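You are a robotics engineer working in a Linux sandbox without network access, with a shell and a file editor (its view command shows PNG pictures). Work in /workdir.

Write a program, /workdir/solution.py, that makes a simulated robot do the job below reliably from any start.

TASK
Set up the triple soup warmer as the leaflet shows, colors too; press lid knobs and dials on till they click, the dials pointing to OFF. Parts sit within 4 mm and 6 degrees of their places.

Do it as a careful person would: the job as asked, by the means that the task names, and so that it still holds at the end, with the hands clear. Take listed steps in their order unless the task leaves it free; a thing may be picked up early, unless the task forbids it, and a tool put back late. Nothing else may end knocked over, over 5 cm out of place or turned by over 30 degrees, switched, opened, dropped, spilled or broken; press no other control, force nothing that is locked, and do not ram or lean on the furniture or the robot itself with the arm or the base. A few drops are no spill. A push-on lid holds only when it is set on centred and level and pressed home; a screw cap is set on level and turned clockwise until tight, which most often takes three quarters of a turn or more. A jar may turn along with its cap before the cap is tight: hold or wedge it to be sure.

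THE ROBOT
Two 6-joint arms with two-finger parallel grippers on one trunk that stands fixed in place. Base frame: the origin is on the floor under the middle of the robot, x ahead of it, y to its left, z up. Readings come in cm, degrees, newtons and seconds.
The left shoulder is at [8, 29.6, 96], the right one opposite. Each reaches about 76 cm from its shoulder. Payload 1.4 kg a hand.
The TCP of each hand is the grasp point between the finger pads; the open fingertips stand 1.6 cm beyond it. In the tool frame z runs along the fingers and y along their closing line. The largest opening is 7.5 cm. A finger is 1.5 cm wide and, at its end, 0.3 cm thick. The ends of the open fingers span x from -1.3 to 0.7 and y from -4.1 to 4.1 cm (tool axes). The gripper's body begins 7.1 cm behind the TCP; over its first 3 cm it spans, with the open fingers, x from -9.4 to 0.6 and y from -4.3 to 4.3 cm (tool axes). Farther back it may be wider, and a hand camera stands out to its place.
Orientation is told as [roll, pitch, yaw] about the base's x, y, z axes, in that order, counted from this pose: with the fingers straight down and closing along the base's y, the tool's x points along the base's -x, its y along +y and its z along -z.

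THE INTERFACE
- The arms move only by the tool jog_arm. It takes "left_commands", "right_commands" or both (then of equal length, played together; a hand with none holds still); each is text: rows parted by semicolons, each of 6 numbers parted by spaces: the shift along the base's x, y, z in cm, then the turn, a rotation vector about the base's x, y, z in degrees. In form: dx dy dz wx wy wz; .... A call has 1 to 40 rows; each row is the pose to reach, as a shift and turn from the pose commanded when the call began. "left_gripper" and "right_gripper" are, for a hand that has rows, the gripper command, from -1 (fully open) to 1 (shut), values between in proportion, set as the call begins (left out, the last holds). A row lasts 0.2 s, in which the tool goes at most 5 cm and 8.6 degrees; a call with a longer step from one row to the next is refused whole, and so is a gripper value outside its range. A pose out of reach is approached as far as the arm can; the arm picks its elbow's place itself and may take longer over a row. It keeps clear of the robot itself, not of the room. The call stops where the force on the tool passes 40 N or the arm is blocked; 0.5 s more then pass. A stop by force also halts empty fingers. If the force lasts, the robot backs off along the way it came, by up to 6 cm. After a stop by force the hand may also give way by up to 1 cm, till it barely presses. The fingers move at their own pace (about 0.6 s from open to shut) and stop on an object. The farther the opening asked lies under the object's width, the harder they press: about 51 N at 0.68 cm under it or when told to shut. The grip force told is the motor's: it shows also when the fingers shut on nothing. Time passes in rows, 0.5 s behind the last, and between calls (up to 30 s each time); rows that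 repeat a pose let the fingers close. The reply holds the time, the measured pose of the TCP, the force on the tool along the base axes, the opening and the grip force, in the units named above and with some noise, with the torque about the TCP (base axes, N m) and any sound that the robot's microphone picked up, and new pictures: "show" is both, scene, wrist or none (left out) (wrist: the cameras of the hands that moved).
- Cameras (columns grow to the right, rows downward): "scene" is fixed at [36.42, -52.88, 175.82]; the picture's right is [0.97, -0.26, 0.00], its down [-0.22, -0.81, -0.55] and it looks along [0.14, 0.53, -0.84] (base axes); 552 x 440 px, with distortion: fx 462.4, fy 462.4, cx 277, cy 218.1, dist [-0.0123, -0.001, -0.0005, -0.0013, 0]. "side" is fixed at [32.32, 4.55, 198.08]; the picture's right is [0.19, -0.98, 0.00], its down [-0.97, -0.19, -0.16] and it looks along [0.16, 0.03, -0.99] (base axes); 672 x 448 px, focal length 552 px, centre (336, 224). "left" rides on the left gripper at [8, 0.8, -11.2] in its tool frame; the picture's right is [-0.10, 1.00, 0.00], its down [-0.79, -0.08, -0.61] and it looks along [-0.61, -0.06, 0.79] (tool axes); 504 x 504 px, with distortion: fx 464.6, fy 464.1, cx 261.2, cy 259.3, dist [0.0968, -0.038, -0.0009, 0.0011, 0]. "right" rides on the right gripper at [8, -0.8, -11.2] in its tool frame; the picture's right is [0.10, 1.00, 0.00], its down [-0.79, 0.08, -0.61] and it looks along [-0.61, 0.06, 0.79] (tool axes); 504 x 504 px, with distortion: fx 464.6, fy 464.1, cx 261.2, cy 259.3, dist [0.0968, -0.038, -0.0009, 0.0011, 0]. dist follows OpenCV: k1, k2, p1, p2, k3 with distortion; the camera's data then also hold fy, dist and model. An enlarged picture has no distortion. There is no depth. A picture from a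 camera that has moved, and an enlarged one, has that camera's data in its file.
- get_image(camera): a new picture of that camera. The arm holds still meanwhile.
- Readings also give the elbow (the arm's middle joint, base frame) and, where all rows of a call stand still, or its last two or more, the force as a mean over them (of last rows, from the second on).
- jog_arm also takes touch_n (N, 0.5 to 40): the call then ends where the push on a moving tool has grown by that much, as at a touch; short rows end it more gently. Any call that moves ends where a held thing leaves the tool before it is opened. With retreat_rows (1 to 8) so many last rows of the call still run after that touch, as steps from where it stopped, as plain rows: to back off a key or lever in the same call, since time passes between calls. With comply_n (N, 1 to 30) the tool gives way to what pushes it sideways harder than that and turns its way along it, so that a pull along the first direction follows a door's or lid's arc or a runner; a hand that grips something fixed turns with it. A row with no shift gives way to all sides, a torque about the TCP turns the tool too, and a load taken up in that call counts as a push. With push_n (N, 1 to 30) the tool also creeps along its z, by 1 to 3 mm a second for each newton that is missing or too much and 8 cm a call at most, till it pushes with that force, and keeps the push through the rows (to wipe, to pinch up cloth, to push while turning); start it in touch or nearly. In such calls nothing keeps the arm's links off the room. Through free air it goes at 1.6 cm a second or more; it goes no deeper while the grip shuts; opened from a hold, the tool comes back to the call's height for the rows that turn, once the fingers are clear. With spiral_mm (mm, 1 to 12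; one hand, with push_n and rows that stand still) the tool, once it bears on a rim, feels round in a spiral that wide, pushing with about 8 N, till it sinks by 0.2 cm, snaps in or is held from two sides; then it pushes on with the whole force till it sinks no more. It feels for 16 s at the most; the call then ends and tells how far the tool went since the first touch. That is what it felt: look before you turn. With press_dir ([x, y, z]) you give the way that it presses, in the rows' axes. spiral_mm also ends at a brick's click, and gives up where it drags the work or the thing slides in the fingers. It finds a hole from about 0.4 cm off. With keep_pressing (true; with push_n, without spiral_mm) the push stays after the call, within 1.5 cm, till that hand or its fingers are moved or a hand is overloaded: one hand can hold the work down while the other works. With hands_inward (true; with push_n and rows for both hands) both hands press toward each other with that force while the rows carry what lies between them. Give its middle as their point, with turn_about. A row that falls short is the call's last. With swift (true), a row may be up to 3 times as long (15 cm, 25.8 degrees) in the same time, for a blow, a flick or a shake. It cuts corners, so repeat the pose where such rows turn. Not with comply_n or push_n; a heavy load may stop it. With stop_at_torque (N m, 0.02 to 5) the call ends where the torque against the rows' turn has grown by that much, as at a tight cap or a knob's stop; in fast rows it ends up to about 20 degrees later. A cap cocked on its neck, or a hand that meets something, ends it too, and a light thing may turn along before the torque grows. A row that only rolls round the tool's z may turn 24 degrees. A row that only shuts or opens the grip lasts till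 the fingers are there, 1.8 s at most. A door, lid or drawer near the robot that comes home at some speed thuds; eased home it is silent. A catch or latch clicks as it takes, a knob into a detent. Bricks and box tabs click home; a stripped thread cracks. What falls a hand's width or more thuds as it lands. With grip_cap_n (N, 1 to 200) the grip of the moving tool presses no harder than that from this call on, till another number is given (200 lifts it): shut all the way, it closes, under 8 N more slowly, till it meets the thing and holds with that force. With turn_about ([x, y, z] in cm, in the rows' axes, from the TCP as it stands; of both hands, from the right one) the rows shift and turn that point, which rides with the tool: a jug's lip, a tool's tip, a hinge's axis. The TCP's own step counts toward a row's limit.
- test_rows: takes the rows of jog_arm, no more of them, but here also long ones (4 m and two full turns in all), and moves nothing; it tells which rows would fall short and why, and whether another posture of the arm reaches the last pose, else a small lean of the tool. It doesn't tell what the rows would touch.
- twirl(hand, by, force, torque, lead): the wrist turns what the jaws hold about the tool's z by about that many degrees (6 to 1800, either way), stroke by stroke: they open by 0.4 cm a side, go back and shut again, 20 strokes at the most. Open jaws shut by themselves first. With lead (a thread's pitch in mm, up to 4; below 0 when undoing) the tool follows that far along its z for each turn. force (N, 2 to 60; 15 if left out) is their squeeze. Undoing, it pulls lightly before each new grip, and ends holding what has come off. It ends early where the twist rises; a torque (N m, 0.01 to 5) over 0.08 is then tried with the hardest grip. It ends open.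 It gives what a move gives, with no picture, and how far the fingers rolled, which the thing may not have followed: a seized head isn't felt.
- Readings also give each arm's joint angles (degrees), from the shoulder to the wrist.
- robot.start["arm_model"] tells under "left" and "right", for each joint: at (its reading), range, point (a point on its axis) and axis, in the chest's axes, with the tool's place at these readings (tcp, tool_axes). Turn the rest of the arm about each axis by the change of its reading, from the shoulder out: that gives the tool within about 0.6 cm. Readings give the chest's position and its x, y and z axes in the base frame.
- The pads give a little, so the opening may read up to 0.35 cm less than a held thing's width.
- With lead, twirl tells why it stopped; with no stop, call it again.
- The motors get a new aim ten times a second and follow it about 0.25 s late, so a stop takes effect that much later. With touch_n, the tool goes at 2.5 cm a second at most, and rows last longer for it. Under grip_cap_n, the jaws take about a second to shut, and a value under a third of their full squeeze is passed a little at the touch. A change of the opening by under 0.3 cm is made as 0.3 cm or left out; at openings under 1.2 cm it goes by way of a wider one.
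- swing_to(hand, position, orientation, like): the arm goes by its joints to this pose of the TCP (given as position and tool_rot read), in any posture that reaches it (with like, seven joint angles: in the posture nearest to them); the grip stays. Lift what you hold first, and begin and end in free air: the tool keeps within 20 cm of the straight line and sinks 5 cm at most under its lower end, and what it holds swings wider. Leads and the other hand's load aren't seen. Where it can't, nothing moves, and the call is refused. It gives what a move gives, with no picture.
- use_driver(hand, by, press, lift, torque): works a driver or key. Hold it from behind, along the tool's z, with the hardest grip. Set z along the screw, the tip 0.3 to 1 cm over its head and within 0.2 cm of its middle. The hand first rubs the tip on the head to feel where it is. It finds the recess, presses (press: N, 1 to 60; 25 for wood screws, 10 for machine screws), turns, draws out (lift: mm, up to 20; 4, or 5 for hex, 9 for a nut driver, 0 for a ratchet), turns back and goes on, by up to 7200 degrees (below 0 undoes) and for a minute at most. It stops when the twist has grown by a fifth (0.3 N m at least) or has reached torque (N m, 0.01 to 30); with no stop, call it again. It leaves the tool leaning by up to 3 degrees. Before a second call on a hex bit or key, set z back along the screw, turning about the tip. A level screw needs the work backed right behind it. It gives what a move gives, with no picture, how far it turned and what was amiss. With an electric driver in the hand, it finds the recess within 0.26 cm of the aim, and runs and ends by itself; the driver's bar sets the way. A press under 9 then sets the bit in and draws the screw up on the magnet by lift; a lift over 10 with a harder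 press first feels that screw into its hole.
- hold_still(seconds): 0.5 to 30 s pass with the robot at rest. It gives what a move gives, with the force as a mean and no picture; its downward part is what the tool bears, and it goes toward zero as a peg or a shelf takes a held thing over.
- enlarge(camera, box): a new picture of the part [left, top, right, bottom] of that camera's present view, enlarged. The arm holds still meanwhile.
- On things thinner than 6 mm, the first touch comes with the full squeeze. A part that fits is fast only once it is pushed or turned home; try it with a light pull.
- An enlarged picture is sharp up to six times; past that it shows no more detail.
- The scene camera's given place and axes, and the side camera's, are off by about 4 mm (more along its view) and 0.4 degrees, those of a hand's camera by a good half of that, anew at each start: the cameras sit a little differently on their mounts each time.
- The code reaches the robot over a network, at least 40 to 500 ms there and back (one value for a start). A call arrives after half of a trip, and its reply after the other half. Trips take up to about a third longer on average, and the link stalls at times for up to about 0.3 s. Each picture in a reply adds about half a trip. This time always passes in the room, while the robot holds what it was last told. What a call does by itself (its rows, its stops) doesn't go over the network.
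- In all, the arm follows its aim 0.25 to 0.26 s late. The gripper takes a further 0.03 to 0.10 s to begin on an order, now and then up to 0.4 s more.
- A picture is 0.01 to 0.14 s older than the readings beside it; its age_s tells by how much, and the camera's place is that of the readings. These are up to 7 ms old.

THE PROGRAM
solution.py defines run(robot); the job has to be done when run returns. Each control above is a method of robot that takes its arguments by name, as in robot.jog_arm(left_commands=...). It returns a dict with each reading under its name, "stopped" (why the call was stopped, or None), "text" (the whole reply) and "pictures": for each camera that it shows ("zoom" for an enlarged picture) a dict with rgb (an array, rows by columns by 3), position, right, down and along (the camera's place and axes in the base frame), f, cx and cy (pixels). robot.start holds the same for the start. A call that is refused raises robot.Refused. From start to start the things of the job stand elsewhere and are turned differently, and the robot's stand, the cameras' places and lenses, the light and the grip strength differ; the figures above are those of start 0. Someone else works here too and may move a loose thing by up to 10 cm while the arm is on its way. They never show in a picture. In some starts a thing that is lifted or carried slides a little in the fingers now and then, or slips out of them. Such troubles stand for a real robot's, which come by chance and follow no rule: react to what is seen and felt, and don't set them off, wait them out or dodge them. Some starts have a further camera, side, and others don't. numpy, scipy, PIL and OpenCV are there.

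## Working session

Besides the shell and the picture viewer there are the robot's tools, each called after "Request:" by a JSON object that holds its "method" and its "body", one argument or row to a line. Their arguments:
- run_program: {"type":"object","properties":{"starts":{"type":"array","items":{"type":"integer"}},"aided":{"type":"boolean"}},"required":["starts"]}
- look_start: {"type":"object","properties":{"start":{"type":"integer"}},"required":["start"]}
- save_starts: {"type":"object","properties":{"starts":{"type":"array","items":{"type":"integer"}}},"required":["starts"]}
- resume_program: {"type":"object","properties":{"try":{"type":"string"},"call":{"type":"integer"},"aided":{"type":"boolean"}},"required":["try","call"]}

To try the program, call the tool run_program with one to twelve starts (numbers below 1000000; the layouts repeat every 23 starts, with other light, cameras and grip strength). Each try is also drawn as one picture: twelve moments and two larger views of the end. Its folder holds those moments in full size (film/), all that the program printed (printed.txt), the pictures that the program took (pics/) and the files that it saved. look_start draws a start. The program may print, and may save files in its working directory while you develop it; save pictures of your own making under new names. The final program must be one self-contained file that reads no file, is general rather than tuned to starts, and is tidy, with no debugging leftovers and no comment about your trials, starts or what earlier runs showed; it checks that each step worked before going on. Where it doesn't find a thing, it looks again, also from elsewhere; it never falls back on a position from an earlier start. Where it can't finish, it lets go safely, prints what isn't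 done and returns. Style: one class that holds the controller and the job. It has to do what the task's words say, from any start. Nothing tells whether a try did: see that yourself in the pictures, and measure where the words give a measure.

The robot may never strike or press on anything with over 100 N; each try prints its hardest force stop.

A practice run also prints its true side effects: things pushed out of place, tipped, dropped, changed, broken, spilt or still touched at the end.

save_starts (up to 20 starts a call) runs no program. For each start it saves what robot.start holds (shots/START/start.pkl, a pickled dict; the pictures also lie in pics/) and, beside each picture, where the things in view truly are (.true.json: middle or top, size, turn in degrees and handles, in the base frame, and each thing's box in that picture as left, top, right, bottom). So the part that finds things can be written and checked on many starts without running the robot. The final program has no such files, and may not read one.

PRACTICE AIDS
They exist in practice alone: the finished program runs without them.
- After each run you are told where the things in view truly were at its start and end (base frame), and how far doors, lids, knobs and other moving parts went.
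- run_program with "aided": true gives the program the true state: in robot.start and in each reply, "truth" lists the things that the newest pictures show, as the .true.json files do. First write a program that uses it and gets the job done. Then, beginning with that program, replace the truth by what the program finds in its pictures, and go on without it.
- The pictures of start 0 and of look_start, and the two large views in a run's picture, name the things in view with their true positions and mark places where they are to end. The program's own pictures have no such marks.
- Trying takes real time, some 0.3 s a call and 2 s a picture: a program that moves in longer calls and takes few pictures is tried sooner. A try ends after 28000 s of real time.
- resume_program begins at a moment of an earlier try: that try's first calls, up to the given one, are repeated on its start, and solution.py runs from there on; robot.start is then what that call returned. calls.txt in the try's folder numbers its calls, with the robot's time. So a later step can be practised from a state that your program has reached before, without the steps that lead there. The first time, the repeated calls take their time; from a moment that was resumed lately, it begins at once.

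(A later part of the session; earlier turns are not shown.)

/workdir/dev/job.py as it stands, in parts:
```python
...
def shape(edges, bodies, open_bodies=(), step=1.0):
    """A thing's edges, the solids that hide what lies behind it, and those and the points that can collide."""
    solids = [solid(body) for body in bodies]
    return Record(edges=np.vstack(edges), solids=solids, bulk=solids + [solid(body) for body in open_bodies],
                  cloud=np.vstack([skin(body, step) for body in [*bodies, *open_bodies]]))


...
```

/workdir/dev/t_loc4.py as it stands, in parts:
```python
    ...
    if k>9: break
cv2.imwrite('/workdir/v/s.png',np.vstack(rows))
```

Request:
{"method": "run_program", "body": {
  "starts": [153,154,155,156,157,158,159,160,161,162,163,164]
}}

```text
start 153: the program ran to its end; ended at 1120 s after 548 calls; force stops 0; side effects: none; picture: runs/039_start153/film.png
truly, at the start (base frame, cm): warmer base middle [64.3, 18.0, 77.6], turned -90.0 degrees; small cream crock middle [63.8, 50.0, 78.4], turned -89.0 degrees; small crock lid middle [63.7, -13.2, 76.8], turned -90.0 degrees; lid rest middle [46.4, 36.5, 78.9], turned -91.0 degrees; potato soup marker middle [45.8, 1.5, 76.7], turned -91.0 degrees; small red crock middle [49.2, 63.4, 78.4], turned -89.0 degrees; small crock lid middle [49.3, -26.8, 76.8], turned -90.0 degrees; lid rest middle [46.3, 29.5, 78.9], turned -91.0 degrees; chili soup marker middle [46.0, 15.5, 76.7], turned -91.0 degrees; small green crock middle [63.6, 63.6, 78.4], turned -89.0 degrees; small crock lid middle [63.7, -26.8, 76.8], turned -90.0 degrees; lid rest middle [46.2, 22.5, 78.9], turned -91.0 degrees; pea soup marker middle [45.9, 8.5, 76.7], turned -91.0 degrees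; steel spoon cup middle [49.4, 49.8, 78.8], turned -89.0 degrees; black lid knob middle [52.0, -9.0, 76.0], turned -90.0 degrees; white heat dial middle [46.0, -9.0, 75.7], turned -65.0 degrees
truly, at the end (base frame, cm): warmer base middle [64.3, 18.0, 77.6], turned -90.0 degrees; small cream crock middle [64.8, 31.6, 79.2], turned -116.0 degrees; small crock lid middle [64.6, 18.1, 84.1], turned -22.0 degrees; lid rest middle [71.8, 31.4, 83.1], turned -90.0 degrees; potato soup marker middle [55.1, 34.6, 79.5], turned -90.0 degrees; small red crock middle [64.6, 18.1, 79.2], turned -128.0 degrees; small crock lid middle [64.8, 31.5, 84.1], turned -46.0 degrees; lid rest middle [71.7, 4.5, 83.1], turned -90.0 degrees; chili soup marker middle [55.1, 21.1, 79.5], turned -91.0 degrees; small green crock middle [64.6, 4.6, 79.2], turned -134.0 degrees; small crock lid middle [64.6, 4.5, 84.1], turned -90.0 degrees; lid rest middle [71.8, 17.9, 83.1], turned -89.0 degrees; pea soup marker middle [55.1, 7.7, 79.5], turned -90.0 degrees; steel spoon cup middle [73.7, 11.2, 80.5], turned -122.0 degrees; black lid knob middle [64.8, 31.5, 86.2], turned -53.0 degrees; white heat dial middle [55.2, 14.6, 78.5], turned -89.0 degrees
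the lid isn't where it was
the lid slipped out of the fingers
The warmer is set up.

start 154: the program ran to its end; ended at 960 s after 483 calls; force stops 0; side effects: none; picture: runs/039_start154/film.png
truly, at the start (base frame, cm): warmer base middle [64.4, 18.3, 77.6], turned -87.0 degrees; small cream crock middle [67.4, 52.5, 78.4], turned -91.0 degrees; small crock lid middle [64.8, -13.0, 76.8], turned -90.0 degrees; lid rest middle [46.1, 34.2, 78.9], turned -91.0 degrees; potato soup marker middle [45.6, -0.8, 76.7], turned -91.0 degrees; small red crock middle [53.3, 66.4, 78.4], turned -91.0 degrees; small crock lid middle [50.3, -26.5, 76.8], turned -90.0 degrees; lid rest middle [46.0, 27.2, 78.9], turned -91.0 degrees; chili soup marker middle [45.8, 13.2, 76.7], turned -91.0 degrees; small green crock middle [67.7, 66.1, 78.4], turned -91.0 degrees; small crock lid middle [64.7, -26.6, 76.8], turned -90.0 degrees; lid rest middle [45.9, 20.2, 78.9], turned -91.0 degrees; pea soup marker middle [45.7, 6.2, 76.7], turned -91.0 degrees; steel spoon cup middle [53.0, 52.8, 78.8], turned -91.0 degrees; black lid knob middle [53.1, -8.7, 76.0], turned -90.0 degrees; white heat dial middle [47.1, -8.6, 75.7], turned -65.0 degrees
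truly, at the end (base frame, cm): warmer base middle [64.4, 18.3, 77.6], turned -87.0 degrees; small cream crock middle [64.1, 32.0, 79.2], turned -113.0 degrees; small crock lid middle [64.6, 18.4, 84.1], turned -48.0 degrees; lid rest middle [71.2, 32.1, 83.1], turned -87.0 degrees; potato soup marker middle [54.5, 34.5, 79.5], turned -88.0 degrees; small red crock middle [64.5, 18.4, 79.2], turned -145.0 degrees; small crock lid middle [64.1, 31.9, 84.1], turned -50.0 degrees; lid rest middle [72.5, 5.2, 83.1], turned -87.0 degrees; chili soup marker middle [55.1, 21.0, 79.5], turned -87.0 degrees; small green crock middle [65.3, 4.7, 79.2], turned -137.0 degrees; small crock lid middle [65.3, 4.7, 84.1], turned -88.0 degrees; lid rest middle [71.9, 18.6, 83.1], turned -87.0 degrees; pea soup marker middle [55.6, 7.6, 79.5], turned -88.0 degrees; steel spoon cup middle [74.1, 11.9, 80.5], turned -127.0 degrees; black lid knob middle [64.1, 31.9, 86.2], turned -50.0 degrees; white heat dial middle [55.4, 14.5, 78.5], turned -87.0 degrees
The warmer is set up.

start 155: the program ran to its end; ended at 991 s after 521 calls; force stops 0; side effects: none; picture: runs/039_start155/film.png
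truly, at the start (base frame, cm): warmer base middle [64.3, 18.0, 77.6], turned -90.0 degrees; small cream crock middle [64.3, 54.1, 78.4], turned -89.0 degrees; small crock lid middle [63.7, -13.2, 76.8], turned -90.0 degrees; lid rest middle [44.1, 37.8, 78.9], turned -88.0 degrees; potato soup marker middle [45.4, 2.8, 76.7], turned -88.0 degrees; small red crock middle [49.6, 67.4, 78.4], turned -89.0 degrees; small crock lid middle [49.3, -26.8, 76.8], turned -90.0 degrees; lid rest middle [44.4, 30.8, 78.9], turned -88.0 degrees; chili soup marker middle [44.9, 16.8, 76.7], turned -88.0 degrees; small green crock middle [64.0, 67.7, 78.4], turned -89.0 degrees; small crock lid middle [63.7, -26.8, 76.8], turned -90.0 degrees; lid rest middle [44.6, 23.8, 78.9], turned -88.0 degrees; pea soup marker middle [45.1, 9.8, 76.7], turned -88.0 degrees; steel spoon cup middle [49.9, 53.8, 78.8], turned -89.0 degrees; black lid knob middle [52.0, -9.0, 76.0], turned -90.0 degrees; white heat dial middle [46.0, -9.0, 75.7], turned -65.0 degrees
truly, at the end (base frame, cm): warmer base middle [64.3, 18.0, 77.6], turned -90.0 degrees; small cream crock middle [64.4, 31.6, 79.2], turned -116.0 degrees; small crock lid middle [64.5, 31.6, 84.1], turned -36.0 degrees; lid rest middle [71.8, 31.4, 83.1], turned -90.0 degrees; potato soup marker middle [55.1, 34.7, 79.5], turned -90.0 degrees; small red crock middle [64.4, 18.0, 79.2], turned -141.0 degrees; small crock lid middle [64.6, 18.0, 84.1], turned -49.0 degrees; lid rest middle [71.7, 4.5, 83.1], turned -90.0 degrees; chili soup marker middle [55.1, 21.1, 79.5], turned -90.0 degrees; small green crock middle [64.8, 4.3, 79.2], turned -141.0 degrees; small crock lid middle [64.7, 4.4, 84.1], turned -71.0 degrees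; lid rest middle [71.7, 18.0, 83.1], turned -89.0 degrees; pea soup marker middle [55.1, 7.7, 79.5], turned -90.0 degrees; steel spoon cup middle [73.7, 11.2, 80.5], turned -123.0 degrees; black lid knob middle [64.5, 31.6, 86.2], turned -44.0 degrees; white heat dial middle [55.2, 28.1, 78.5], turned -89.0 degrees
the lid slipped out of the fingers
the right hand fell short of its goal
The warmer is set up.

start 156: the program ran to its end; ended at 968 s after 552 calls; force stops 0; side effects: none; picture: runs/039_start156/film.png
truly, at the start (base frame, cm): warmer base middle [64.3, 18.0, 77.6], turned -90.0 degrees; small cream crock middle [62.8, 53.0, 78.4], turned -90.0 degrees; small crock lid middle [63.7, -13.2, 76.8], turned -90.0 degrees; lid rest middle [46.0, 34.9, 78.9], turned -90.0 degrees; potato soup marker middle [45.9, -0.1, 76.7], turned -90.0 degrees; small red crock middle [48.4, 66.6, 78.4], turned -90.0 degrees; small crock lid middle [49.3, -26.8, 76.8], turned -90.0 degrees; lid rest middle [46.0, 27.9, 78.9], turned -90.0 degrees; chili soup marker middle [45.9, 13.9, 76.7], turned -90.0 degrees; small green crock middle [62.8, 66.6, 78.4], turned -90.0 degrees; small crock lid middle [63.7, -26.8, 76.8], turned -90.0 degrees; lid rest middle [46.0, 20.9, 78.9], turned -90.0 degrees; pea soup marker middle [45.9, 6.9, 76.7], turned -90.0 degrees; steel spoon cup middle [48.4, 53.0, 78.8], turned -90.0 degrees; black lid knob middle [52.0, -9.0, 76.0], turned -90.0 degrees; white heat dial middle [46.0, -9.0, 75.7], turned -65.0 degrees
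truly, at the end (base frame, cm): warmer base middle [64.3, 18.0, 77.6], turned -90.0 degrees; small cream crock middle [64.7, 31.3, 79.2], turned -106.0 degrees; small crock lid middle [64.8, 18.0, 84.1], turned -50.0 degrees; lid rest middle [71.7, 18.0, 83.1], turned -89.0 degrees; potato soup marker middle [55.1, 34.6, 79.5], turned -90.0 degrees; small red crock middle [64.8, 17.9, 79.2], turned -146.0 degrees; small crock lid middle [64.8, 31.4, 84.1], turned -20.0 degrees; lid rest middle [71.7, 31.5, 83.1], turned -90.0 degrees; chili soup marker middle [55.1, 21.2, 79.5], turned -90.0 degrees; small green crock middle [64.6, 4.3, 79.2], turned -133.0 degrees; small crock lid middle [64.7, 4.5, 84.1], turned -89.0 degrees; lid rest middle [71.7, 4.5, 83.1], turned -90.0 degrees; pea soup marker middle [55.1, 7.7, 79.5], turned -90.0 degrees; steel spoon cup middle [73.6, 11.3, 80.5], turned -120.0 degrees; black lid knob middle [64.8, 31.4, 86.2], turned -50.0 degrees; white heat dial middle [55.2, 14.6, 78.5], turned -90.0 degrees
The warmer is set up.

start 157: the program ran to its end; ended at 1120 s after 525 calls; force stops 0; side effects: none; picture: runs/039_start157/film.png
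truly, at the start (base frame, cm): warmer base middle [64.3, 18.0, 77.6], turned -90.0 degrees; small cream crock middle [63.2, 52.6, 78.4], turned -92.0 degrees; small crock lid middle [64.0, -13.7, 76.8], turned -94.0 degrees; lid rest middle [45.0, 35.7, 78.9], turned -90.0 degrees; potato soup marker middle [45.2, 0.7, 76.7], turned -90.0 degrees; small red crock middle [49.4, 66.8, 78.4], turned -92.0 degrees; small crock lid middle [48.6, -26.2, 76.8], turned -94.0 degrees; lid rest middle [45.0, 28.7, 78.9], turned -90.0 degrees; chili soup marker middle [45.1, 14.7, 76.7], turned -90.0 degrees; small green crock middle [63.8, 66.2, 78.4], turned -92.0 degrees; small crock lid middle [63.0, -27.3, 76.8], turned -94.0 degrees; lid rest middle [45.1, 21.7, 78.9], turned -90.0 degrees; pea soup marker middle [45.2, 7.7, 76.7], turned -90.0 degrees; steel spoon cup middle [48.8, 53.2, 78.8], turned -92.0 degrees; black lid knob middle [52.7, -8.7, 76.0], turned -94.0 degrees; white heat dial middle [46.7, -8.2, 75.7], turned -69.0 degrees
truly, at the end (base frame, cm): warmer base middle [64.3, 18.0, 77.6], turned -90.0 degrees; small cream crock middle [64.4, 31.6, 79.2], turned -120.0 degrees; small crock lid middle [64.5, 31.5, 84.1], turned -42.0 degrees; lid rest middle [71.8, 31.5, 83.1], turned -90.0 degrees; potato soup marker middle [55.2, 34.6, 79.5], turned -90.0 degrees; small red crock middle [64.8, 17.9, 79.2], turned -148.0 degrees; small crock lid middle [64.8, 18.0, 84.1], turned -58.0 degrees; lid rest middle [71.7, 4.5, 83.1], turned -90.0 degrees; chili soup marker middle [55.1, 21.2, 79.5], turned -90.0 degrees; small green crock middle [64.6, 4.3, 79.2], turned -134.0 degrees; small crock lid middle [64.7, 4.3, 84.1], turned -76.0 degrees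; lid rest middle [71.8, 18.0, 83.1], turned -90.0 degrees; pea soup marker middle [55.1, 7.7, 79.5], turned -90.0 degrees; steel spoon cup middle [73.7, 11.1, 80.5], turned -131.0 degrees; black lid knob middle [64.5, 31.5, 86.2], turned -51.0 degrees; white heat dial middle [55.2, 28.1, 78.5], turned -89.0 degrees
the red crock slipped out of the fingers
The warmer is set up.

start 158: the program ran to its end; ended at 888 s after 486 calls; force stops 0; side effects: none; picture: runs/039_start158/film.png
truly, at the start (base frame, cm): warmer base middle [64.3, 18.3, 77.6], turned -93.0 degrees; small cream crock middle [62.9, 51.5, 78.4], turned -96.0 degrees; small crock lid middle [63.7, -13.2, 76.8], turned -90.0 degrees; lid rest middle [45.5, 33.9, 78.9], turned -90.0 degrees; potato soup marker middle [45.6, -1.1, 76.7], turned -90.0 degrees; small red crock middle [50.0, 66.4, 78.4], turned -96.0 degrees; small crock lid middle [49.3, -26.8, 76.8], turned -90.0 degrees; lid rest middle [45.5, 26.9, 78.9], turned -90.0 degrees; chili soup marker middle [45.5, 12.9, 76.7], turned -90.0 degrees; small green crock middle [64.3, 65.0, 78.4], turned -96.0 degrees; small crock lid middle [63.7, -26.8, 76.8], turned -90.0 degrees; lid rest middle [45.5, 19.9, 78.9], turned -90.0 degrees; pea soup marker middle [45.5, 5.9, 76.7], turned -90.0 degrees; steel spoon cup middle [48.6, 52.9, 78.8], turned -96.0 degrees; black lid knob middle [52.0, -9.0, 76.0], turned -90.0 degrees; white heat dial middle [46.0, -9.0, 75.7], turned -65.0 degrees
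truly, at the end (base frame, cm): warmer base middle [64.3, 18.3, 77.6], turned -93.0 degrees; small cream crock middle [65.2, 31.9, 79.2], turned -114.0 degrees; small crock lid middle [64.7, 18.3, 84.1], turned -46.0 degrees; lid rest middle [72.4, 31.3, 83.1], turned -93.0 degrees; potato soup marker middle [55.9, 35.4, 79.5], turned -93.0 degrees; small red crock middle [64.6, 18.4, 79.2], turned -151.0 degrees; small crock lid middle [65.3, 31.8, 84.1], turned -47.0 degrees; lid rest middle [71.0, 4.4, 83.1], turned -93.0 degrees; chili soup marker middle [55.2, 21.9, 79.5], turned -93.0 degrees; small green crock middle [64.0, 4.5, 79.2], turned -142.0 degrees; small crock lid middle [64.0, 4.7, 84.1], turned -92.0 degrees; lid rest middle [71.8, 17.9, 83.1], turned -92.0 degrees; pea soup marker middle [54.5, 8.5, 79.5], turned -93.0 degrees; steel spoon cup middle [73.3, 11.1, 80.5], turned -125.0 degrees; black lid knob middle [65.3, 31.8, 86.2], turned -49.0 degrees; white heat dial middle [55.7, 28.8, 78.5], turned -92.0 degrees
The warmer is set up.

start 159: the program ran to its end; ended at 2681 s after 1336 calls; force stops 0; side effects: none; picture: runs/039_start159/film.png
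truly, at the start (base frame, cm): warmer base middle [64.2, 16.9, 77.6], turned -90.0 degrees; small cream crock middle [68.7, 53.2, 78.4], turned -77.0 degrees; small crock lid middle [63.7, -13.2, 76.8], turned -90.0 degrees; lid rest middle [44.4, 35.4, 78.9], turned -88.0 degrees; potato soup marker middle [45.7, 0.4, 76.7], turned -88.0 degrees; small red crock middle [51.6, 63.2, 78.4], turned -77.0 degrees; small crock lid middle [49.3, -26.8, 76.8], turned -90.0 degrees; lid rest middle [44.6, 28.4, 78.9], turned -88.0 degrees; chili soup marker middle [45.2, 14.4, 76.7], turned -88.0 degrees; small green crock middle [65.7, 66.5, 78.4], turned -77.0 degrees; small crock lid middle [63.7, -26.8, 76.8], turned -90.0 degrees; lid rest middle [44.9, 21.4, 78.9], turned -88.0 degrees; pea soup marker middle [45.4, 7.4, 76.7], turned -88.0 degrees; steel spoon cup middle [54.7, 50.0, 78.8], turned -77.0 degrees; black lid knob middle [52.0, -9.0, 76.0], turned -90.0 degrees; white heat dial middle [46.0, -9.0, 75.7], turned -65.0 degrees
truly, at the end (base frame, cm): warmer base middle [64.2, 16.9, 77.6], turned -90.0 degrees; small cream crock middle [64.5, 30.2, 79.2], turned -95.0 degrees; small crock lid middle [64.6, 30.2, 84.1], turned -32.0 degrees; lid rest middle [71.6, 30.3, 83.1], turned -90.0 degrees; potato soup marker middle [54.9, 33.6, 79.5], turned -90.0 degrees; small red crock middle [64.7, 16.8, 79.2], turned -129.0 degrees; small crock lid middle [65.6, 16.8, 84.6], turned -56.0 degrees; lid rest middle [71.6, 3.4, 83.1], turned -90.0 degrees; chili soup marker middle [54.9, 20.0, 79.5], turned -90.0 degrees; small green crock middle [64.5, 3.2, 79.2], turned -126.0 degrees; small crock lid middle [64.6, 3.4, 84.1], turned -82.0 degrees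; lid rest middle [71.6, 16.9, 83.1], turned -90.0 degrees; pea soup marker middle [54.9, 6.6, 79.5], turned -90.0 degrees; steel spoon cup middle [73.5, 10.2, 80.5], turned -98.0 degrees; black lid knob middle [65.3, 16.8, 86.6], turned -64.0 degrees; white heat dial middle [55.0, 27.0, 78.5], turned -89.0 degrees
the knob isn't where it was
the knob doesn't go in
the knob doesn't go in
the fingers didn't come round the knob
the fingers didn't come round the knob
the knob doesn't go in
the knob doesn't go in
the knob doesn't go in
the knob doesn't go in
the left hand fell short of its goal
the left hand fell short of its goal
the left hand fell short of its goal
the left hand fell short of its goal
the left hand fell short of its goal
the left hand fell short of its goal
the left hand fell short of its goal
the left hand fell short of its goal
the left hand fell short of its goal
the left hand fell short of its goal
the left hand fell short of its goal
the left hand fell short of its goal
the left hand fell short of its goal
the left hand fell short of its goal
the left hand fell short of its goal
the left hand fell short of its goal
the left hand fell short of its goal
the left hand fell short of its goal
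the left hand fell short of its goal
the left hand fell short of its goal
the left hand fell short of its goal
Not done: the middle lid, the left knob

start 160: the program ran to its end; ended at 1001 s after 487 calls; force stops 0; side effects: none; picture: runs/039_start160/film.png
truly, at the start (base frame, cm): warmer base middle [64.7, 17.3, 77.6], turned -90.0 degrees; small cream crock middle [64.9, 50.9, 78.4], turned -83.0 degrees; small crock lid middle [64.9, -13.3, 76.8], turned -91.0 degrees; lid rest middle [45.3, 36.2, 78.9], turned -88.0 degrees; potato soup marker middle [46.3, 1.2, 76.7], turned -88.0 degrees; small red crock middle [49.0, 62.8, 78.4], turned -83.0 degrees; small crock lid middle [50.4, -26.7, 76.8], turned -91.0 degrees; lid rest middle [45.5, 29.2, 78.9], turned -88.0 degrees; chili soup marker middle [45.9, 15.2, 76.7], turned -88.0 degrees; small green crock middle [63.4, 64.5, 78.4], turned -83.0 degrees; small crock lid middle [64.8, -26.9, 76.8], turned -91.0 degrees; lid rest middle [45.7, 22.2, 78.9], turned -88.0 degrees; pea soup marker middle [46.1, 8.2, 76.7], turned -88.0 degrees; steel spoon cup middle [50.6, 49.3, 78.8], turned -83.0 degrees; black lid knob middle [53.3, -8.9, 76.0], turned -91.0 degrees; white heat dial middle [47.3, -8.9, 75.7], turned -66.0 degrees
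truly, at the end (base frame, cm): warmer base middle [64.7, 17.3, 77.6], turned -90.0 degrees; small cream crock middle [65.1, 30.9, 79.2], turned -111.0 degrees; small crock lid middle [64.9, 17.2, 84.1], turned -49.0 degrees; lid rest middle [72.0, 30.9, 83.1], turned -89.0 degrees; potato soup marker middle [55.4, 34.0, 79.5], turned -90.0 degrees; small red crock middle [64.8, 17.3, 79.2], turned -135.0 degrees; small crock lid middle [65.1, 30.9, 84.1], turned -51.0 degrees; lid rest middle [72.2, 3.9, 83.1], turned -90.0 degrees; chili soup marker middle [55.5, 20.4, 79.5], turned -90.0 degrees; small green crock middle [65.1, 3.6, 79.2], turned -135.0 degrees; small crock lid middle [65.2, 3.6, 84.1], turned -91.0 degrees; lid rest middle [72.1, 17.3, 83.1], turned -89.0 degrees; pea soup marker middle [55.6, 6.9, 79.5], turned -90.0 degrees; steel spoon cup middle [74.1, 10.7, 80.5], turned -113.0 degrees; black lid knob middle [65.1, 30.9, 86.2], turned -52.0 degrees; white heat dial middle [55.6, 27.3, 78.5], turned -89.0 degrees
The warmer is set up.

start 161: the program ran to its end; ended at 954 s after 506 calls; force stops 0; side effects: none; picture: runs/039_start161/film.png
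truly, at the start (base frame, cm): warmer base middle [64.3, 18.0, 77.6], turned -90.0 degrees; small cream crock middle [63.9, 49.6, 78.4], turned -88.0 degrees; small crock lid middle [63.7, -13.2, 76.8], turned -90.0 degrees; lid rest middle [46.1, 35.9, 78.9], turned -88.0 degrees; potato soup marker middle [47.0, 0.9, 76.7], turned -88.0 degrees; small red crock middle [49.2, 62.8, 78.4], turned -88.0 degrees; small crock lid middle [49.3, -26.8, 76.8], turned -90.0 degrees; lid rest middle [46.3, 28.9, 78.9], turned -88.0 degrees; chili soup marker middle [46.7, 14.9, 76.7], turned -88.0 degrees; small green crock middle [63.6, 63.2, 78.4], turned -88.0 degrees; small crock lid middle [63.7, -26.8, 76.8], turned -90.0 degrees; lid rest middle [46.5, 21.9, 78.9], turned -88.0 degrees; pea soup marker middle [46.8, 7.9, 76.7], turned -88.0 degrees; steel spoon cup middle [49.5, 49.2, 78.8], turned -88.0 degrees; black lid knob middle [52.0, -9.0, 76.0], turned -90.0 degrees; white heat dial middle [46.0, -9.0, 75.7], turned -65.0 degrees
truly, at the end (base frame, cm): warmer base middle [64.3, 18.0, 77.6], turned -90.0 degrees; small cream crock middle [64.4, 31.6, 79.2], turned -115.0 degrees; small crock lid middle [64.5, 31.6, 84.1], turned -28.0 degrees; lid rest middle [71.7, 31.4, 83.1], turned -90.0 degrees; potato soup marker middle [55.1, 34.6, 79.5], turned -90.0 degrees; small red crock middle [64.7, 18.2, 79.2], turned -141.0 degrees; small crock lid middle [64.8, 18.1, 84.1], turned -61.0 degrees; lid rest middle [71.7, 4.5, 83.1], turned -90.0 degrees; chili soup marker middle [55.1, 21.2, 79.5], turned -90.0 degrees; small green crock middle [64.8, 4.5, 79.2], turned -126.0 degrees; small crock lid middle [64.6, 4.5, 84.1], turned -81.0 degrees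; lid rest middle [71.7, 17.9, 83.1], turned -90.0 degrees; pea soup marker middle [55.1, 7.6, 79.5], turned -90.0 degrees; steel spoon cup middle [73.6, 11.3, 80.5], turned -114.0 degrees; black lid knob middle [64.5, 31.6, 86.2], turned -44.0 degrees; white heat dial middle [55.2, 14.6, 78.5], turned -89.0 degrees
The warmer is set up.

start 162: the program ran to its end; ended at 920 s after 477 calls; force stops 0; side effects: none; picture: runs/039_start162/film.png
truly, at the start (base frame, cm): warmer base middle [64.3, 18.0, 77.6], turned -90.0 degrees; small cream crock middle [64.7, 48.3, 78.4], turned -90.0 degrees; small crock lid middle [63.7, -13.2, 76.8], turned -90.0 degrees; lid rest middle [44.3, 35.9, 78.9], turned -87.0 degrees; potato soup marker middle [46.1, 0.9, 76.7], turned -87.0 degrees; small red crock middle [50.3, 61.9, 78.4], turned -90.0 degrees; small crock lid middle [49.3, -26.8, 76.8], turned -90.0 degrees; lid rest middle [44.7, 28.9, 78.9], turned -87.0 degrees; chili soup marker middle [45.4, 14.9, 76.7], turned -87.0 degrees; small green crock middle [64.7, 61.9, 78.4], turned -90.0 degrees; small crock lid middle [63.7, -26.8, 76.8], turned -90.0 degrees; lid rest middle [45.0, 21.9, 78.9], turned -87.0 degrees; pea soup marker middle [45.7, 7.9, 76.7], turned -87.0 degrees; steel spoon cup middle [50.3, 48.3, 78.8], turned -90.0 degrees; black lid knob middle [52.0, -9.0, 76.0], turned -90.0 degrees; white heat dial middle [46.0, -9.0, 75.7], turned -65.0 degrees
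truly, at the end (base frame, cm): warmer base middle [64.3, 18.0, 77.6], turned -90.0 degrees; small cream crock middle [64.7, 31.7, 79.2], turned -116.0 degrees; small crock lid middle [64.8, 18.1, 84.1], turned -52.0 degrees; lid rest middle [71.7, 31.4, 83.1], turned -90.0 degrees; potato soup marker middle [55.1, 34.7, 79.5], turned -89.0 degrees; small red crock middle [64.7, 18.1, 79.2], turned -130.0 degrees; small crock lid middle [64.7, 31.5, 84.1], turned -45.0 degrees; lid rest middle [71.7, 4.5, 83.1], turned -90.0 degrees; chili soup marker middle [55.1, 21.2, 79.5], turned -90.0 degrees; small green crock middle [64.7, 4.5, 79.2], turned -127.0 degrees; small crock lid middle [64.6, 4.4, 84.1], turned -82.0 degrees; lid rest middle [71.8, 18.0, 83.1], turned -89.0 degrees; pea soup marker middle [55.1, 7.7, 79.5], turned -90.0 degrees; steel spoon cup middle [73.7, 11.2, 80.5], turned -115.0 degrees; black lid knob middle [64.7, 31.5, 86.2], turned -46.0 degrees; white heat dial middle [55.2, 28.1, 78.5], turned -89.0 degrees
The warmer is set up.

start 163: the program ran to its end; ended at 944 s after 504 calls; force stops 0; side effects: none; picture: runs/039_start163/film.png
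truly, at the start (base frame, cm): warmer base middle [64.4, 18.4, 77.6], turned -89.0 degrees; small cream crock middle [65.5, 49.3, 78.4], turned -88.0 degrees; small crock lid middle [64.7, -12.9, 76.8], turned -90.0 degrees; lid rest middle [46.5, 36.4, 78.9], turned -91.0 degrees; potato soup marker middle [45.9, 1.4, 76.7], turned -91.0 degrees; small red crock middle [50.7, 62.5, 78.4], turned -88.0 degrees; small crock lid middle [50.3, -26.5, 76.8], turned -90.0 degrees; lid rest middle [46.4, 29.4, 78.9], turned -91.0 degrees; chili soup marker middle [46.2, 15.4, 76.7], turned -91.0 degrees; small green crock middle [65.1, 62.9, 78.4], turned -88.0 degrees; small crock lid middle [64.7, -26.5, 76.8], turned -90.0 degrees; lid rest middle [46.3, 22.4, 78.9], turned -91.0 degrees; pea soup marker middle [46.1, 8.4, 76.7], turned -91.0 degrees; steel spoon cup middle [51.1, 48.9, 78.8], turned -88.0 degrees; black lid knob middle [53.0, -8.7, 76.0], turned -90.0 degrees; white heat dial middle [47.0, -8.7, 75.7], turned -65.0 degrees
truly, at the end (base frame, cm): warmer base middle [64.4, 18.4, 77.6], turned -89.0 degrees; small cream crock middle [64.5, 32.1, 79.2], turned -107.0 degrees; small crock lid middle [64.8, 18.5, 84.1], turned -43.0 degrees; lid rest middle [71.7, 32.0, 83.1], turned -89.0 degrees; potato soup marker middle [54.9, 34.9, 79.5], turned -89.0 degrees; small red crock middle [64.6, 18.6, 79.2], turned -130.0 degrees; small crock lid middle [64.6, 32.1, 84.1], turned -28.0 degrees; lid rest middle [72.1, 5.0, 83.1], turned -89.0 degrees; chili soup marker middle [55.1, 21.4, 79.5], turned -89.0 degrees; small green crock middle [64.8, 4.8, 79.2], turned -132.0 degrees; small crock lid middle [65.0, 4.9, 84.1], turned -89.0 degrees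; lid rest middle [71.8, 18.6, 83.1], turned -89.0 degrees; pea soup marker middle [55.3, 8.0, 79.5], turned -89.0 degrees; steel spoon cup middle [73.8, 11.8, 80.5], turned -121.0 degrees; black lid knob middle [64.6, 32.1, 86.2], turned -53.0 degrees; white heat dial middle [55.4, 14.8, 78.5], turned -88.0 degrees
The warmer is set up.

start 164: the program ran to its end; ended at 986 s after 522 calls; force stops 0; side effects: none; picture: runs/039_start164/film.png
truly, at the start (base frame, cm): warmer base middle [64.5, 19.4, 77.6], turned -90.0 degrees; small cream crock middle [63.7, 50.6, 78.4], turned -100.0 degrees; small crock lid middle [63.7, -13.2, 76.8], turned -90.0 degrees; lid rest middle [47.1, 35.2, 78.9], turned -94.0 degrees; potato soup marker middle [44.8, 0.3, 76.7], turned -94.0 degrees; small red crock middle [52.0, 66.5, 78.4], turned -100.0 degrees; small crock lid middle [49.3, -26.8, 76.8], turned -90.0 degrees; lid rest middle [46.7, 28.2, 78.9], turned -94.0 degrees; chili soup marker middle [45.7, 14.3, 76.7], turned -94.0 degrees; small green crock middle [66.1, 64.0, 78.4], turned -100.0 degrees; small crock lid middle [63.7, -26.8, 76.8], turned -90.0 degrees; lid rest middle [46.2, 21.3, 78.9], turned -94.0 degrees; pea soup marker middle [45.3, 7.3, 76.7], turned -94.0 degrees; steel spoon cup middle [49.6, 53.1, 78.8], turned -100.0 degrees; black lid knob middle [52.0, -9.0, 76.0], turned -90.0 degrees; white heat dial middle [46.0, -9.0, 75.7], turned -65.0 degrees
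truly, at the end (base frame, cm): warmer base middle [64.5, 19.4, 77.6], turned -90.0 degrees; small cream crock middle [64.9, 33.0, 79.2], turned -122.0 degrees; small crock lid middle [64.7, 19.6, 84.1], turned -43.0 degrees; lid rest middle [72.0, 32.9, 83.1], turned -90.0 degrees; potato soup marker middle [55.4, 36.1, 79.5], turned -90.0 degrees; small red crock middle [64.7, 19.6, 79.2], turned -146.0 degrees; small crock lid middle [64.8, 33.1, 84.1], turned -42.0 degrees; lid rest middle [72.0, 5.9, 83.1], turned -90.0 degrees; chili soup marker middle [55.3, 22.7, 79.5], turned -89.0 degrees; small green crock middle [65.1, 5.9, 79.2], turned -141.0 degrees; small crock lid middle [65.0, 5.9, 84.1], turned -90.0 degrees; lid rest middle [72.0, 19.5, 83.1], turned -90.0 degrees; pea soup marker middle [55.4, 9.2, 79.5], turned -90.0 degrees; steel spoon cup middle [74.0, 12.7, 80.5], turned -130.0 degrees; black lid knob middle [64.8, 33.1, 86.2], turned -50.0 degrees; white heat dial middle [55.5, 16.0, 78.5], turned -89.0 degrees
the knob isn't where it was
The warmer is set up.
```

```bash
cd /workdir; cp solution.py src_v8/solution_039.py; d=runs/039_start159; ls $d; ls $d/pics | wc -l; ls $d/pics | sed -n '250,256p'; head -3 $d/calls.txt; tail -3 $d/calls.txt; for x in runs/039*; do echo $x $(ls -t --time-style=full-iso -l $x | sed -n 2p | awk '{print $7}' | cut -c1-8); done; awk '{printf "%s:%s:%s ", $1,int($2),substr($4,1,1)} NR%40==0{print ""}' $d/calls.txt | sed -n '10,22p'
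```

```text
calls.txt
film
film.png
pics
printed.txt
solution.py
968
1264_left.png
1265_zoom.json
1265_zoom.png
1266_zoom.json
1266_zoom.png
1276_left.json
1276_left.png
1 4.0 s jog_arm
2 8.4 s jog_arm
3 8.6 s get_image
1334 2678.2 s enlarge
1335 2679.6 s enlarge
1336 2680.5 s enlarge
runs/039_start153 03:15:38
runs/039_start154 03:10:29
runs/039_start155 03:13:13
runs/039_start156 03:12:33
runs/039_start157 03:14:49
runs/039_start158 03:10:21
runs/039_start159 03:56:38
runs/039_start160 03:11:51
runs/039_start161 03:11:35
runs/039_start162 03:10:54
runs/039_start163 03:11:39
runs/039_start164 03:12:20
361:754:e 362:762:j 363:767:j 364:767:g 365:769:j 366:771:j 367:771:g 368:773:j 369:774:j 370:775:g 371:782:j 372:783:g 373:784:e 374:784:e 375:786:j 376:786:g 377:789:j 378:790:j 379:792:j 380:792:g 381:793:e 382:794:e 383:799:j 384:806:j 385:806:g 386:809:j 387:809:g 388:811:j 389:812:j 390:813:g 391:822:j 392:824:j 393:824:g 394:826:j 395:827:g 396:829:j 397:831:j 398:832:j 399:833:j 400:835:j 
401:836:g 402:847:j 403:847:g 404:848:e 405:850:j 406:858:j 407:858:e 408:859:e 409:859:e 410:860:e 411:864:j 412:864:g 413:877:j 414:877:e 415:877:e 416:878:e 417:882:j 418:882:g 419:893:j 420:894:e 421:894:e 422:895:e 423:896:e 424:897:e 425:898:e 426:899:e 427:900:e 428:901:e 429:902:e 430:903:e 431:904:e 432:905:e 433:906:e 434:907:e 435:908:e 436:920:j 437:920:g 438:922:j 439:923:g 440:925:j 
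441:926:j 442:928:j 443:929:j 444:931:j 445:933:j 446:933:g 447:940:j 448:940:g 449:943:j 450:943:g 451:944:e 452:946:j 453:948:j 454:949:j 455:951:j 456:952:j 457:955:j 458:956:j 459:962:j 460:964:j 461:964:g 462:966:j 463:968:j 464:969:j 465:971:j 466:972:j 467:975:j 468:977:j 469:982:j 470:984:j 471:984:g 472:986:j 473:988:j 474:989:j 475:991:j 476:993:j 477:996:j 478:1000:j 479:1000:g 480:1001:e 
481:1002:e 482:1004:j 483:1005:j 484:1005:g 485:1007:e 486:1007:e 487:1009:j 488:1011:j 489:1011:g 490:1012:e 491:1013:e 492:1015:j 493:1017:j 494:1017:g 495:1018:e 496:1019:e 497:1021:j 498:1022:j 499:1022:g 500:1023:e 501:1024:e 502:1026:j 503:1028:j 504:1028:g 505:1029:e 506:1030:e 507:1031:e 508:1040:j 509:1041:g 510:1043:j 511:1043:g 512:1045:j 513:1047:j 514:1048:j 515:1050:j 516:1051:j 517:1053:j 518:1053:g 519:1063:j 520:1064:j 
521:1064:g 522:1067:j 523:1067:g 524:1068:e 525:1070:j 526:1072:j 527:1073:j 528:1075:j 529:1076:j 530:1079:j 531:1080:j 532:1086:j 533:1088:j 534:1088:g 535:1090:j 536:1092:j 537:1093:j 538:1095:j 539:1096:j 540:1099:j 541:1101:j 542:1106:j 543:1108:j 544:1108:g 545:1110:j 546:1112:j 547:1113:j 548:1115:j 549:1116:j 550:1119:j 551:1121:j 552:1126:j 553:1128:j 554:1128:g 555:1130:j 556:1132:j 557:1133:j 558:1135:j 559:1137:j 560:1139:j 
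561:1141:j 562:1146:j 563:1148:j 564:1148:g 565:1149:e 566:1151:j 567:1153:j 568:1155:j 569:1156:j 570:1158:j 571:1161:j 572:1162:j 573:1167:j 574:1169:j 575:1169:g 576:1172:j 577:1173:j 578:1175:j 579:1176:j 580:1178:j 581:1180:j 582:1182:j 583:1187:j 584:1189:j 585:1189:g 586:1192:j 587:1193:j 588:1198:j 589:1200:j 590:1209:j 591:1211:j 592:1211:g 593:1212:e 594:1212:e 595:1214:j 596:1214:g 597:1216:j 598:1218:j 599:1220:j 600:1221:j 
601:1223:j 602:1226:j 603:1227:j 604:1229:j 605:1229:g 606:1230:e 607:1230:e 608:1239:j 609:1239:e 610:1240:e 611:1241:e 612:1242:e 613:1242:e 614:1243:e 615:1244:e 616:1245:e 617:1246:e 618:1247:e 619:1248:e 620:1249:e 621:1250:e 622:1251:e 623:1252:e 624:1253:e 625:1260:j 626:1260:g 627:1262:j 628:1262:g 629:1264:j 630:1266:j 631:1268:j 632:1268:g 633:1275:j 634:1275:g 635:1277:j 636:1278:g 637:1279:e 638:1281:j 639:1282:j 640:1287:j 
641:1292:j 642:1292:g 643:1293:e 644:1294:e 645:1296:j 646:1296:g 647:1297:e 648:1298:e 649:1300:j 650:1302:j 651:1302:g 652:1303:e 653:1311:j 654:1319:j 655:1320:g 656:1322:j 657:1322:g 658:1324:j 659:1326:j 660:1327:j 661:1329:j 662:1330:j 663:1332:j 664:1332:g 665:1342:j 666:1343:j 667:1343:g 668:1344:e 669:1347:j 670:1347:g 671:1350:j 672:1351:j 673:1353:j 674:1355:j 675:1356:j 676:1359:j 677:1360:j 678:1365:j 679:1367:j 680:1368:g 
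681:1369:e 682:1372:j 683:1373:j 684:1378:j 685:1380:j 686:1380:g 687:1383:j 688:1384:j 689:1386:j 690:1387:j 691:1389:j 692:1392:j 693:1393:j 694:1398:j 695:1400:j 696:1401:g 697:1403:j 698:1404:j 699:1406:j 700:1408:j 701:1409:j 702:1412:j 703:1413:j 704:1418:j 705:1420:j 706:1421:g 707:1423:j 708:1425:j 709:1426:j 710:1428:j 711:1429:j 712:1432:j 713:1434:j 714:1439:j 715:1441:j 716:1441:g 717:1444:j 718:1445:j 719:1447:j 720:1448:j 
721:1450:j 722:1453:j 723:1454:j 724:1459:j 725:1461:j 726:1461:g 727:1462:e 728:1465:j 729:1466:j 730:1468:j 731:1469:j 732:1471:j 733:1474:j 734:1475:j 735:1480:j 736:1482:j 737:1491:j 738:1492:j 739:1492:g 740:1493:e 741:1494:e 742:1496:j 743:1496:g 744:1498:j 745:1500:j 746:1501:j 747:1503:j 748:1505:j 749:1507:j 750:1508:j 751:1509:g 752:1509:e 753:1510:e 754:1519:j 755:1519:e 756:1520:e 757:1521:e 758:1522:e 759:1523:e 760:1524:e 
761:1525:e 762:1526:e 763:1527:e 764:1529:e 765:1530:e 766:1531:e 767:1532:e 768:1533:e 769:1535:e 770:1536:e 771:1545:j 772:1546:g 773:1548:j 774:1548:g 775:1550:j 776:1552:j 777:1553:j 778:1555:j 779:1557:j 780:1565:j 781:1565:e 782:1566:e 783:1567:e 784:1568:e 785:1569:e 786:1570:e 787:1571:e 788:1572:e 789:1573:e 790:1574:e 791:1575:e 792:1576:e 793:1577:e 794:1579:e 795:1580:e 796:1581:e 797:1591:j 798:1591:g 799:1593:j 800:1595:j 
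801:1595:g 802:1597:j 803:1599:j 804:1600:j 805:1602:j 806:1604:j 807:1612:j 808:1613:e 809:1614:e 810:1615:e 811:1616:e 812:1617:e 813:1618:e 814:1619:e 815:1620:e 816:1621:e 817:1622:e 818:1623:e 819:1624:e 820:1625:e 821:1627:e 822:1628:e 823:1629:e 824:1639:j 825:1639:g 826:1641:j 827:1641:g 828:1643:j 829:1645:j 830:1646:j 831:1648:j 832:1650:j 833:1651:j 834:1652:g 835:1661:j 836:1663:j 837:1663:g 838:1664:e 839:1666:j 840:1666:g 
841:1669:j 842:1670:j 843:1672:j 844:1673:j 845:1675:j 846:1678:j 847:1679:j 848:1684:j 849:1686:j 850:1686:g 851:1687:e 852:1690:j 853:1691:j 854:1693:j 855:1695:j 856:1696:j 857:1699:j 858:1700:j 859:1706:j 860:1708:j 861:1708:g 862:1710:j 863:1712:j 864:1713:j 865:1715:j 866:1717:j 867:1719:j 868:1721:j 869:1726:j 870:1728:j 871:1728:g 872:1731:j 873:1732:j 874:1734:j 875:1735:j 876:1737:j 877:1740:j 878:1741:j 879:1746:j 880:1748:j 
```

View /workdir/runs/039_start159/film.png

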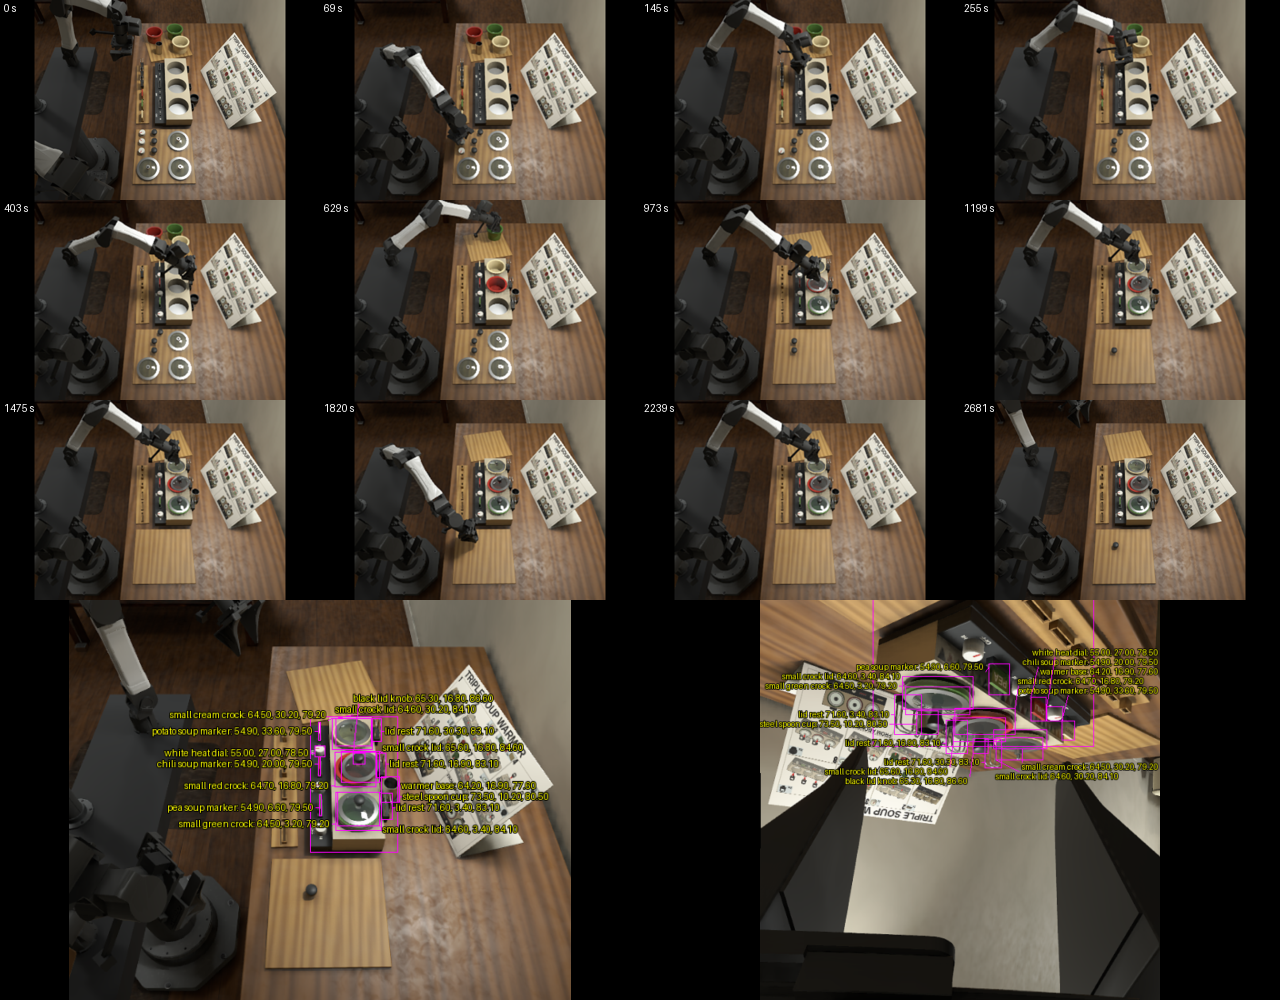

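```bash
cd /workdir; cat > dev/psheet.py <<'E'
import sys,glob,cv2,numpy as np
d=sys.argv[1];ns=[int(x) for x in sys.argv[2].split(',')];cols=int(sys.argv[3]);S=int(sys.argv[4])
ims=[]
for n in ns:
    for f in sorted(glob.glob(f'/workdir/runs/{d}/pics/{n:03d}_*.png')):
        im=cv2.imread(f);k=S/max(im.shape[:2]);im=cv2.resize(im,None,fx=k,fy=k,interpolation=cv2.INTER_AREA);c=np.zeros((S,S,3),np.uint8);c[:im.shape[0],:im.shape[1]]=im
        cv2.putText(c,f.split('/')[-1][:-4],(3,16),0,.55,(0,255,255),2);ims.append(c)
while len(ims)%cols: ims.append(ims[0]*0)
cv2.imwrite('/workdir/v/s.png',np.vstack([np.hstack(ims[i:i+cols]) for i in range(0,len(ims),cols)]))
E
python3 dev/psheet.py 039_start159 448,450,451,461,471,479,480,484,485,489,494,499,504,505,521,523,524,534,544,554,564,565,575,585 6 330
```

```text
(no output)
```

View /workdir/v/s.png

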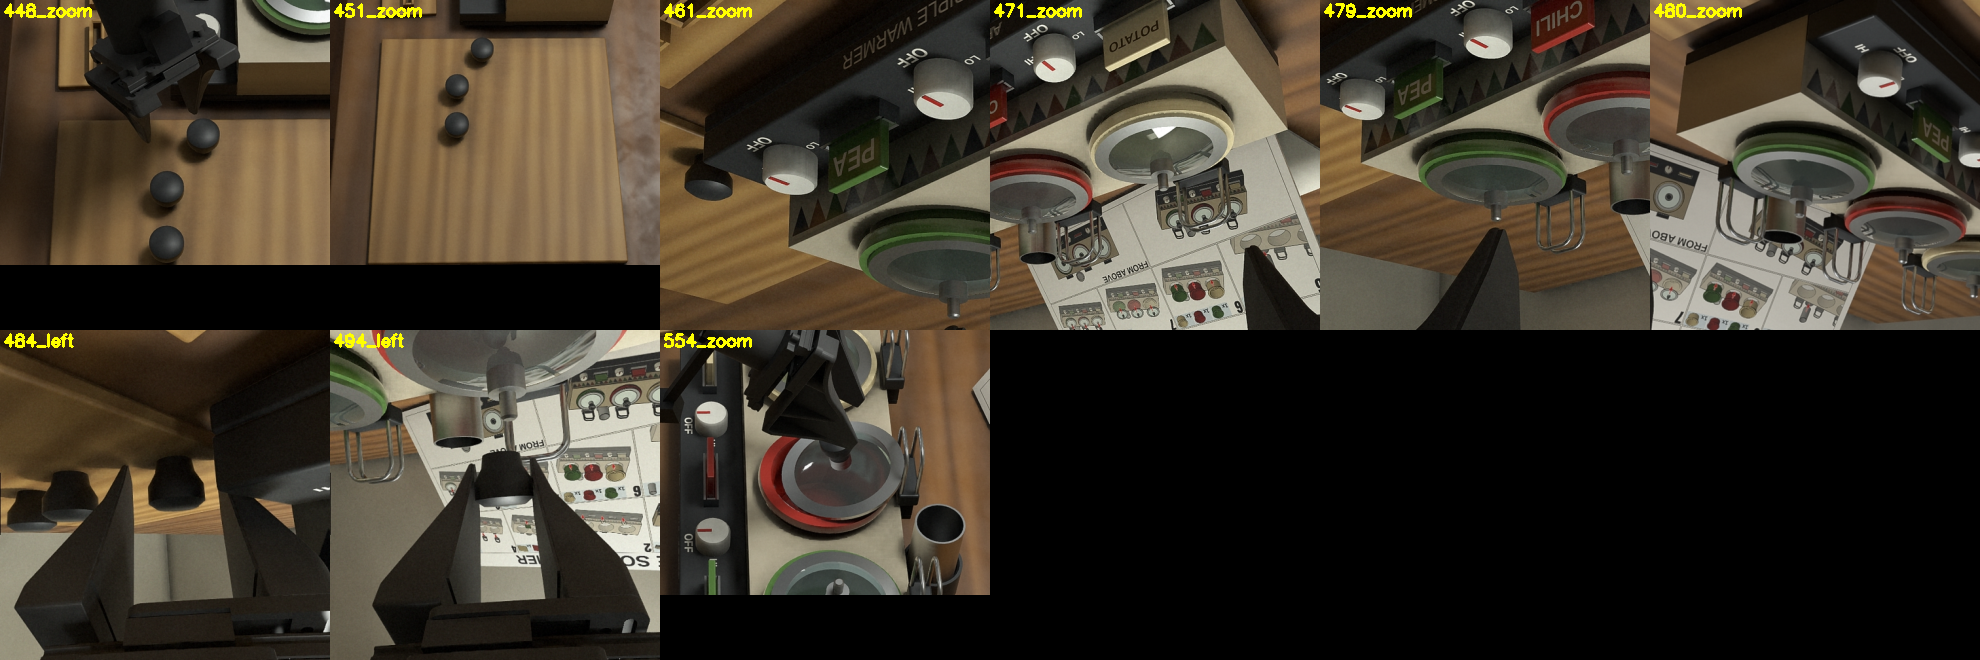

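```bash
cd /workdir; ns=$(ls runs/039_start159/pics/*.png | xargs -n1 basename | cut -d_ -f1 | sort -n | awk '$1>=484 && $1<=645' | tr '\n' ',' | sed 's/,$//'); echo $ns; python3 dev/psheet.py 039_start159 $(echo $ns | cut -d, -f1-42) 7 280
```

```text
484,492,494,496,497,507,518,526,527,528,531,532,533,536,537,538,541,542,543,546,547,549,552,553,554,555,557,559,566,569,571,572,583,593,603,614,615,625,635,643,644,645
```

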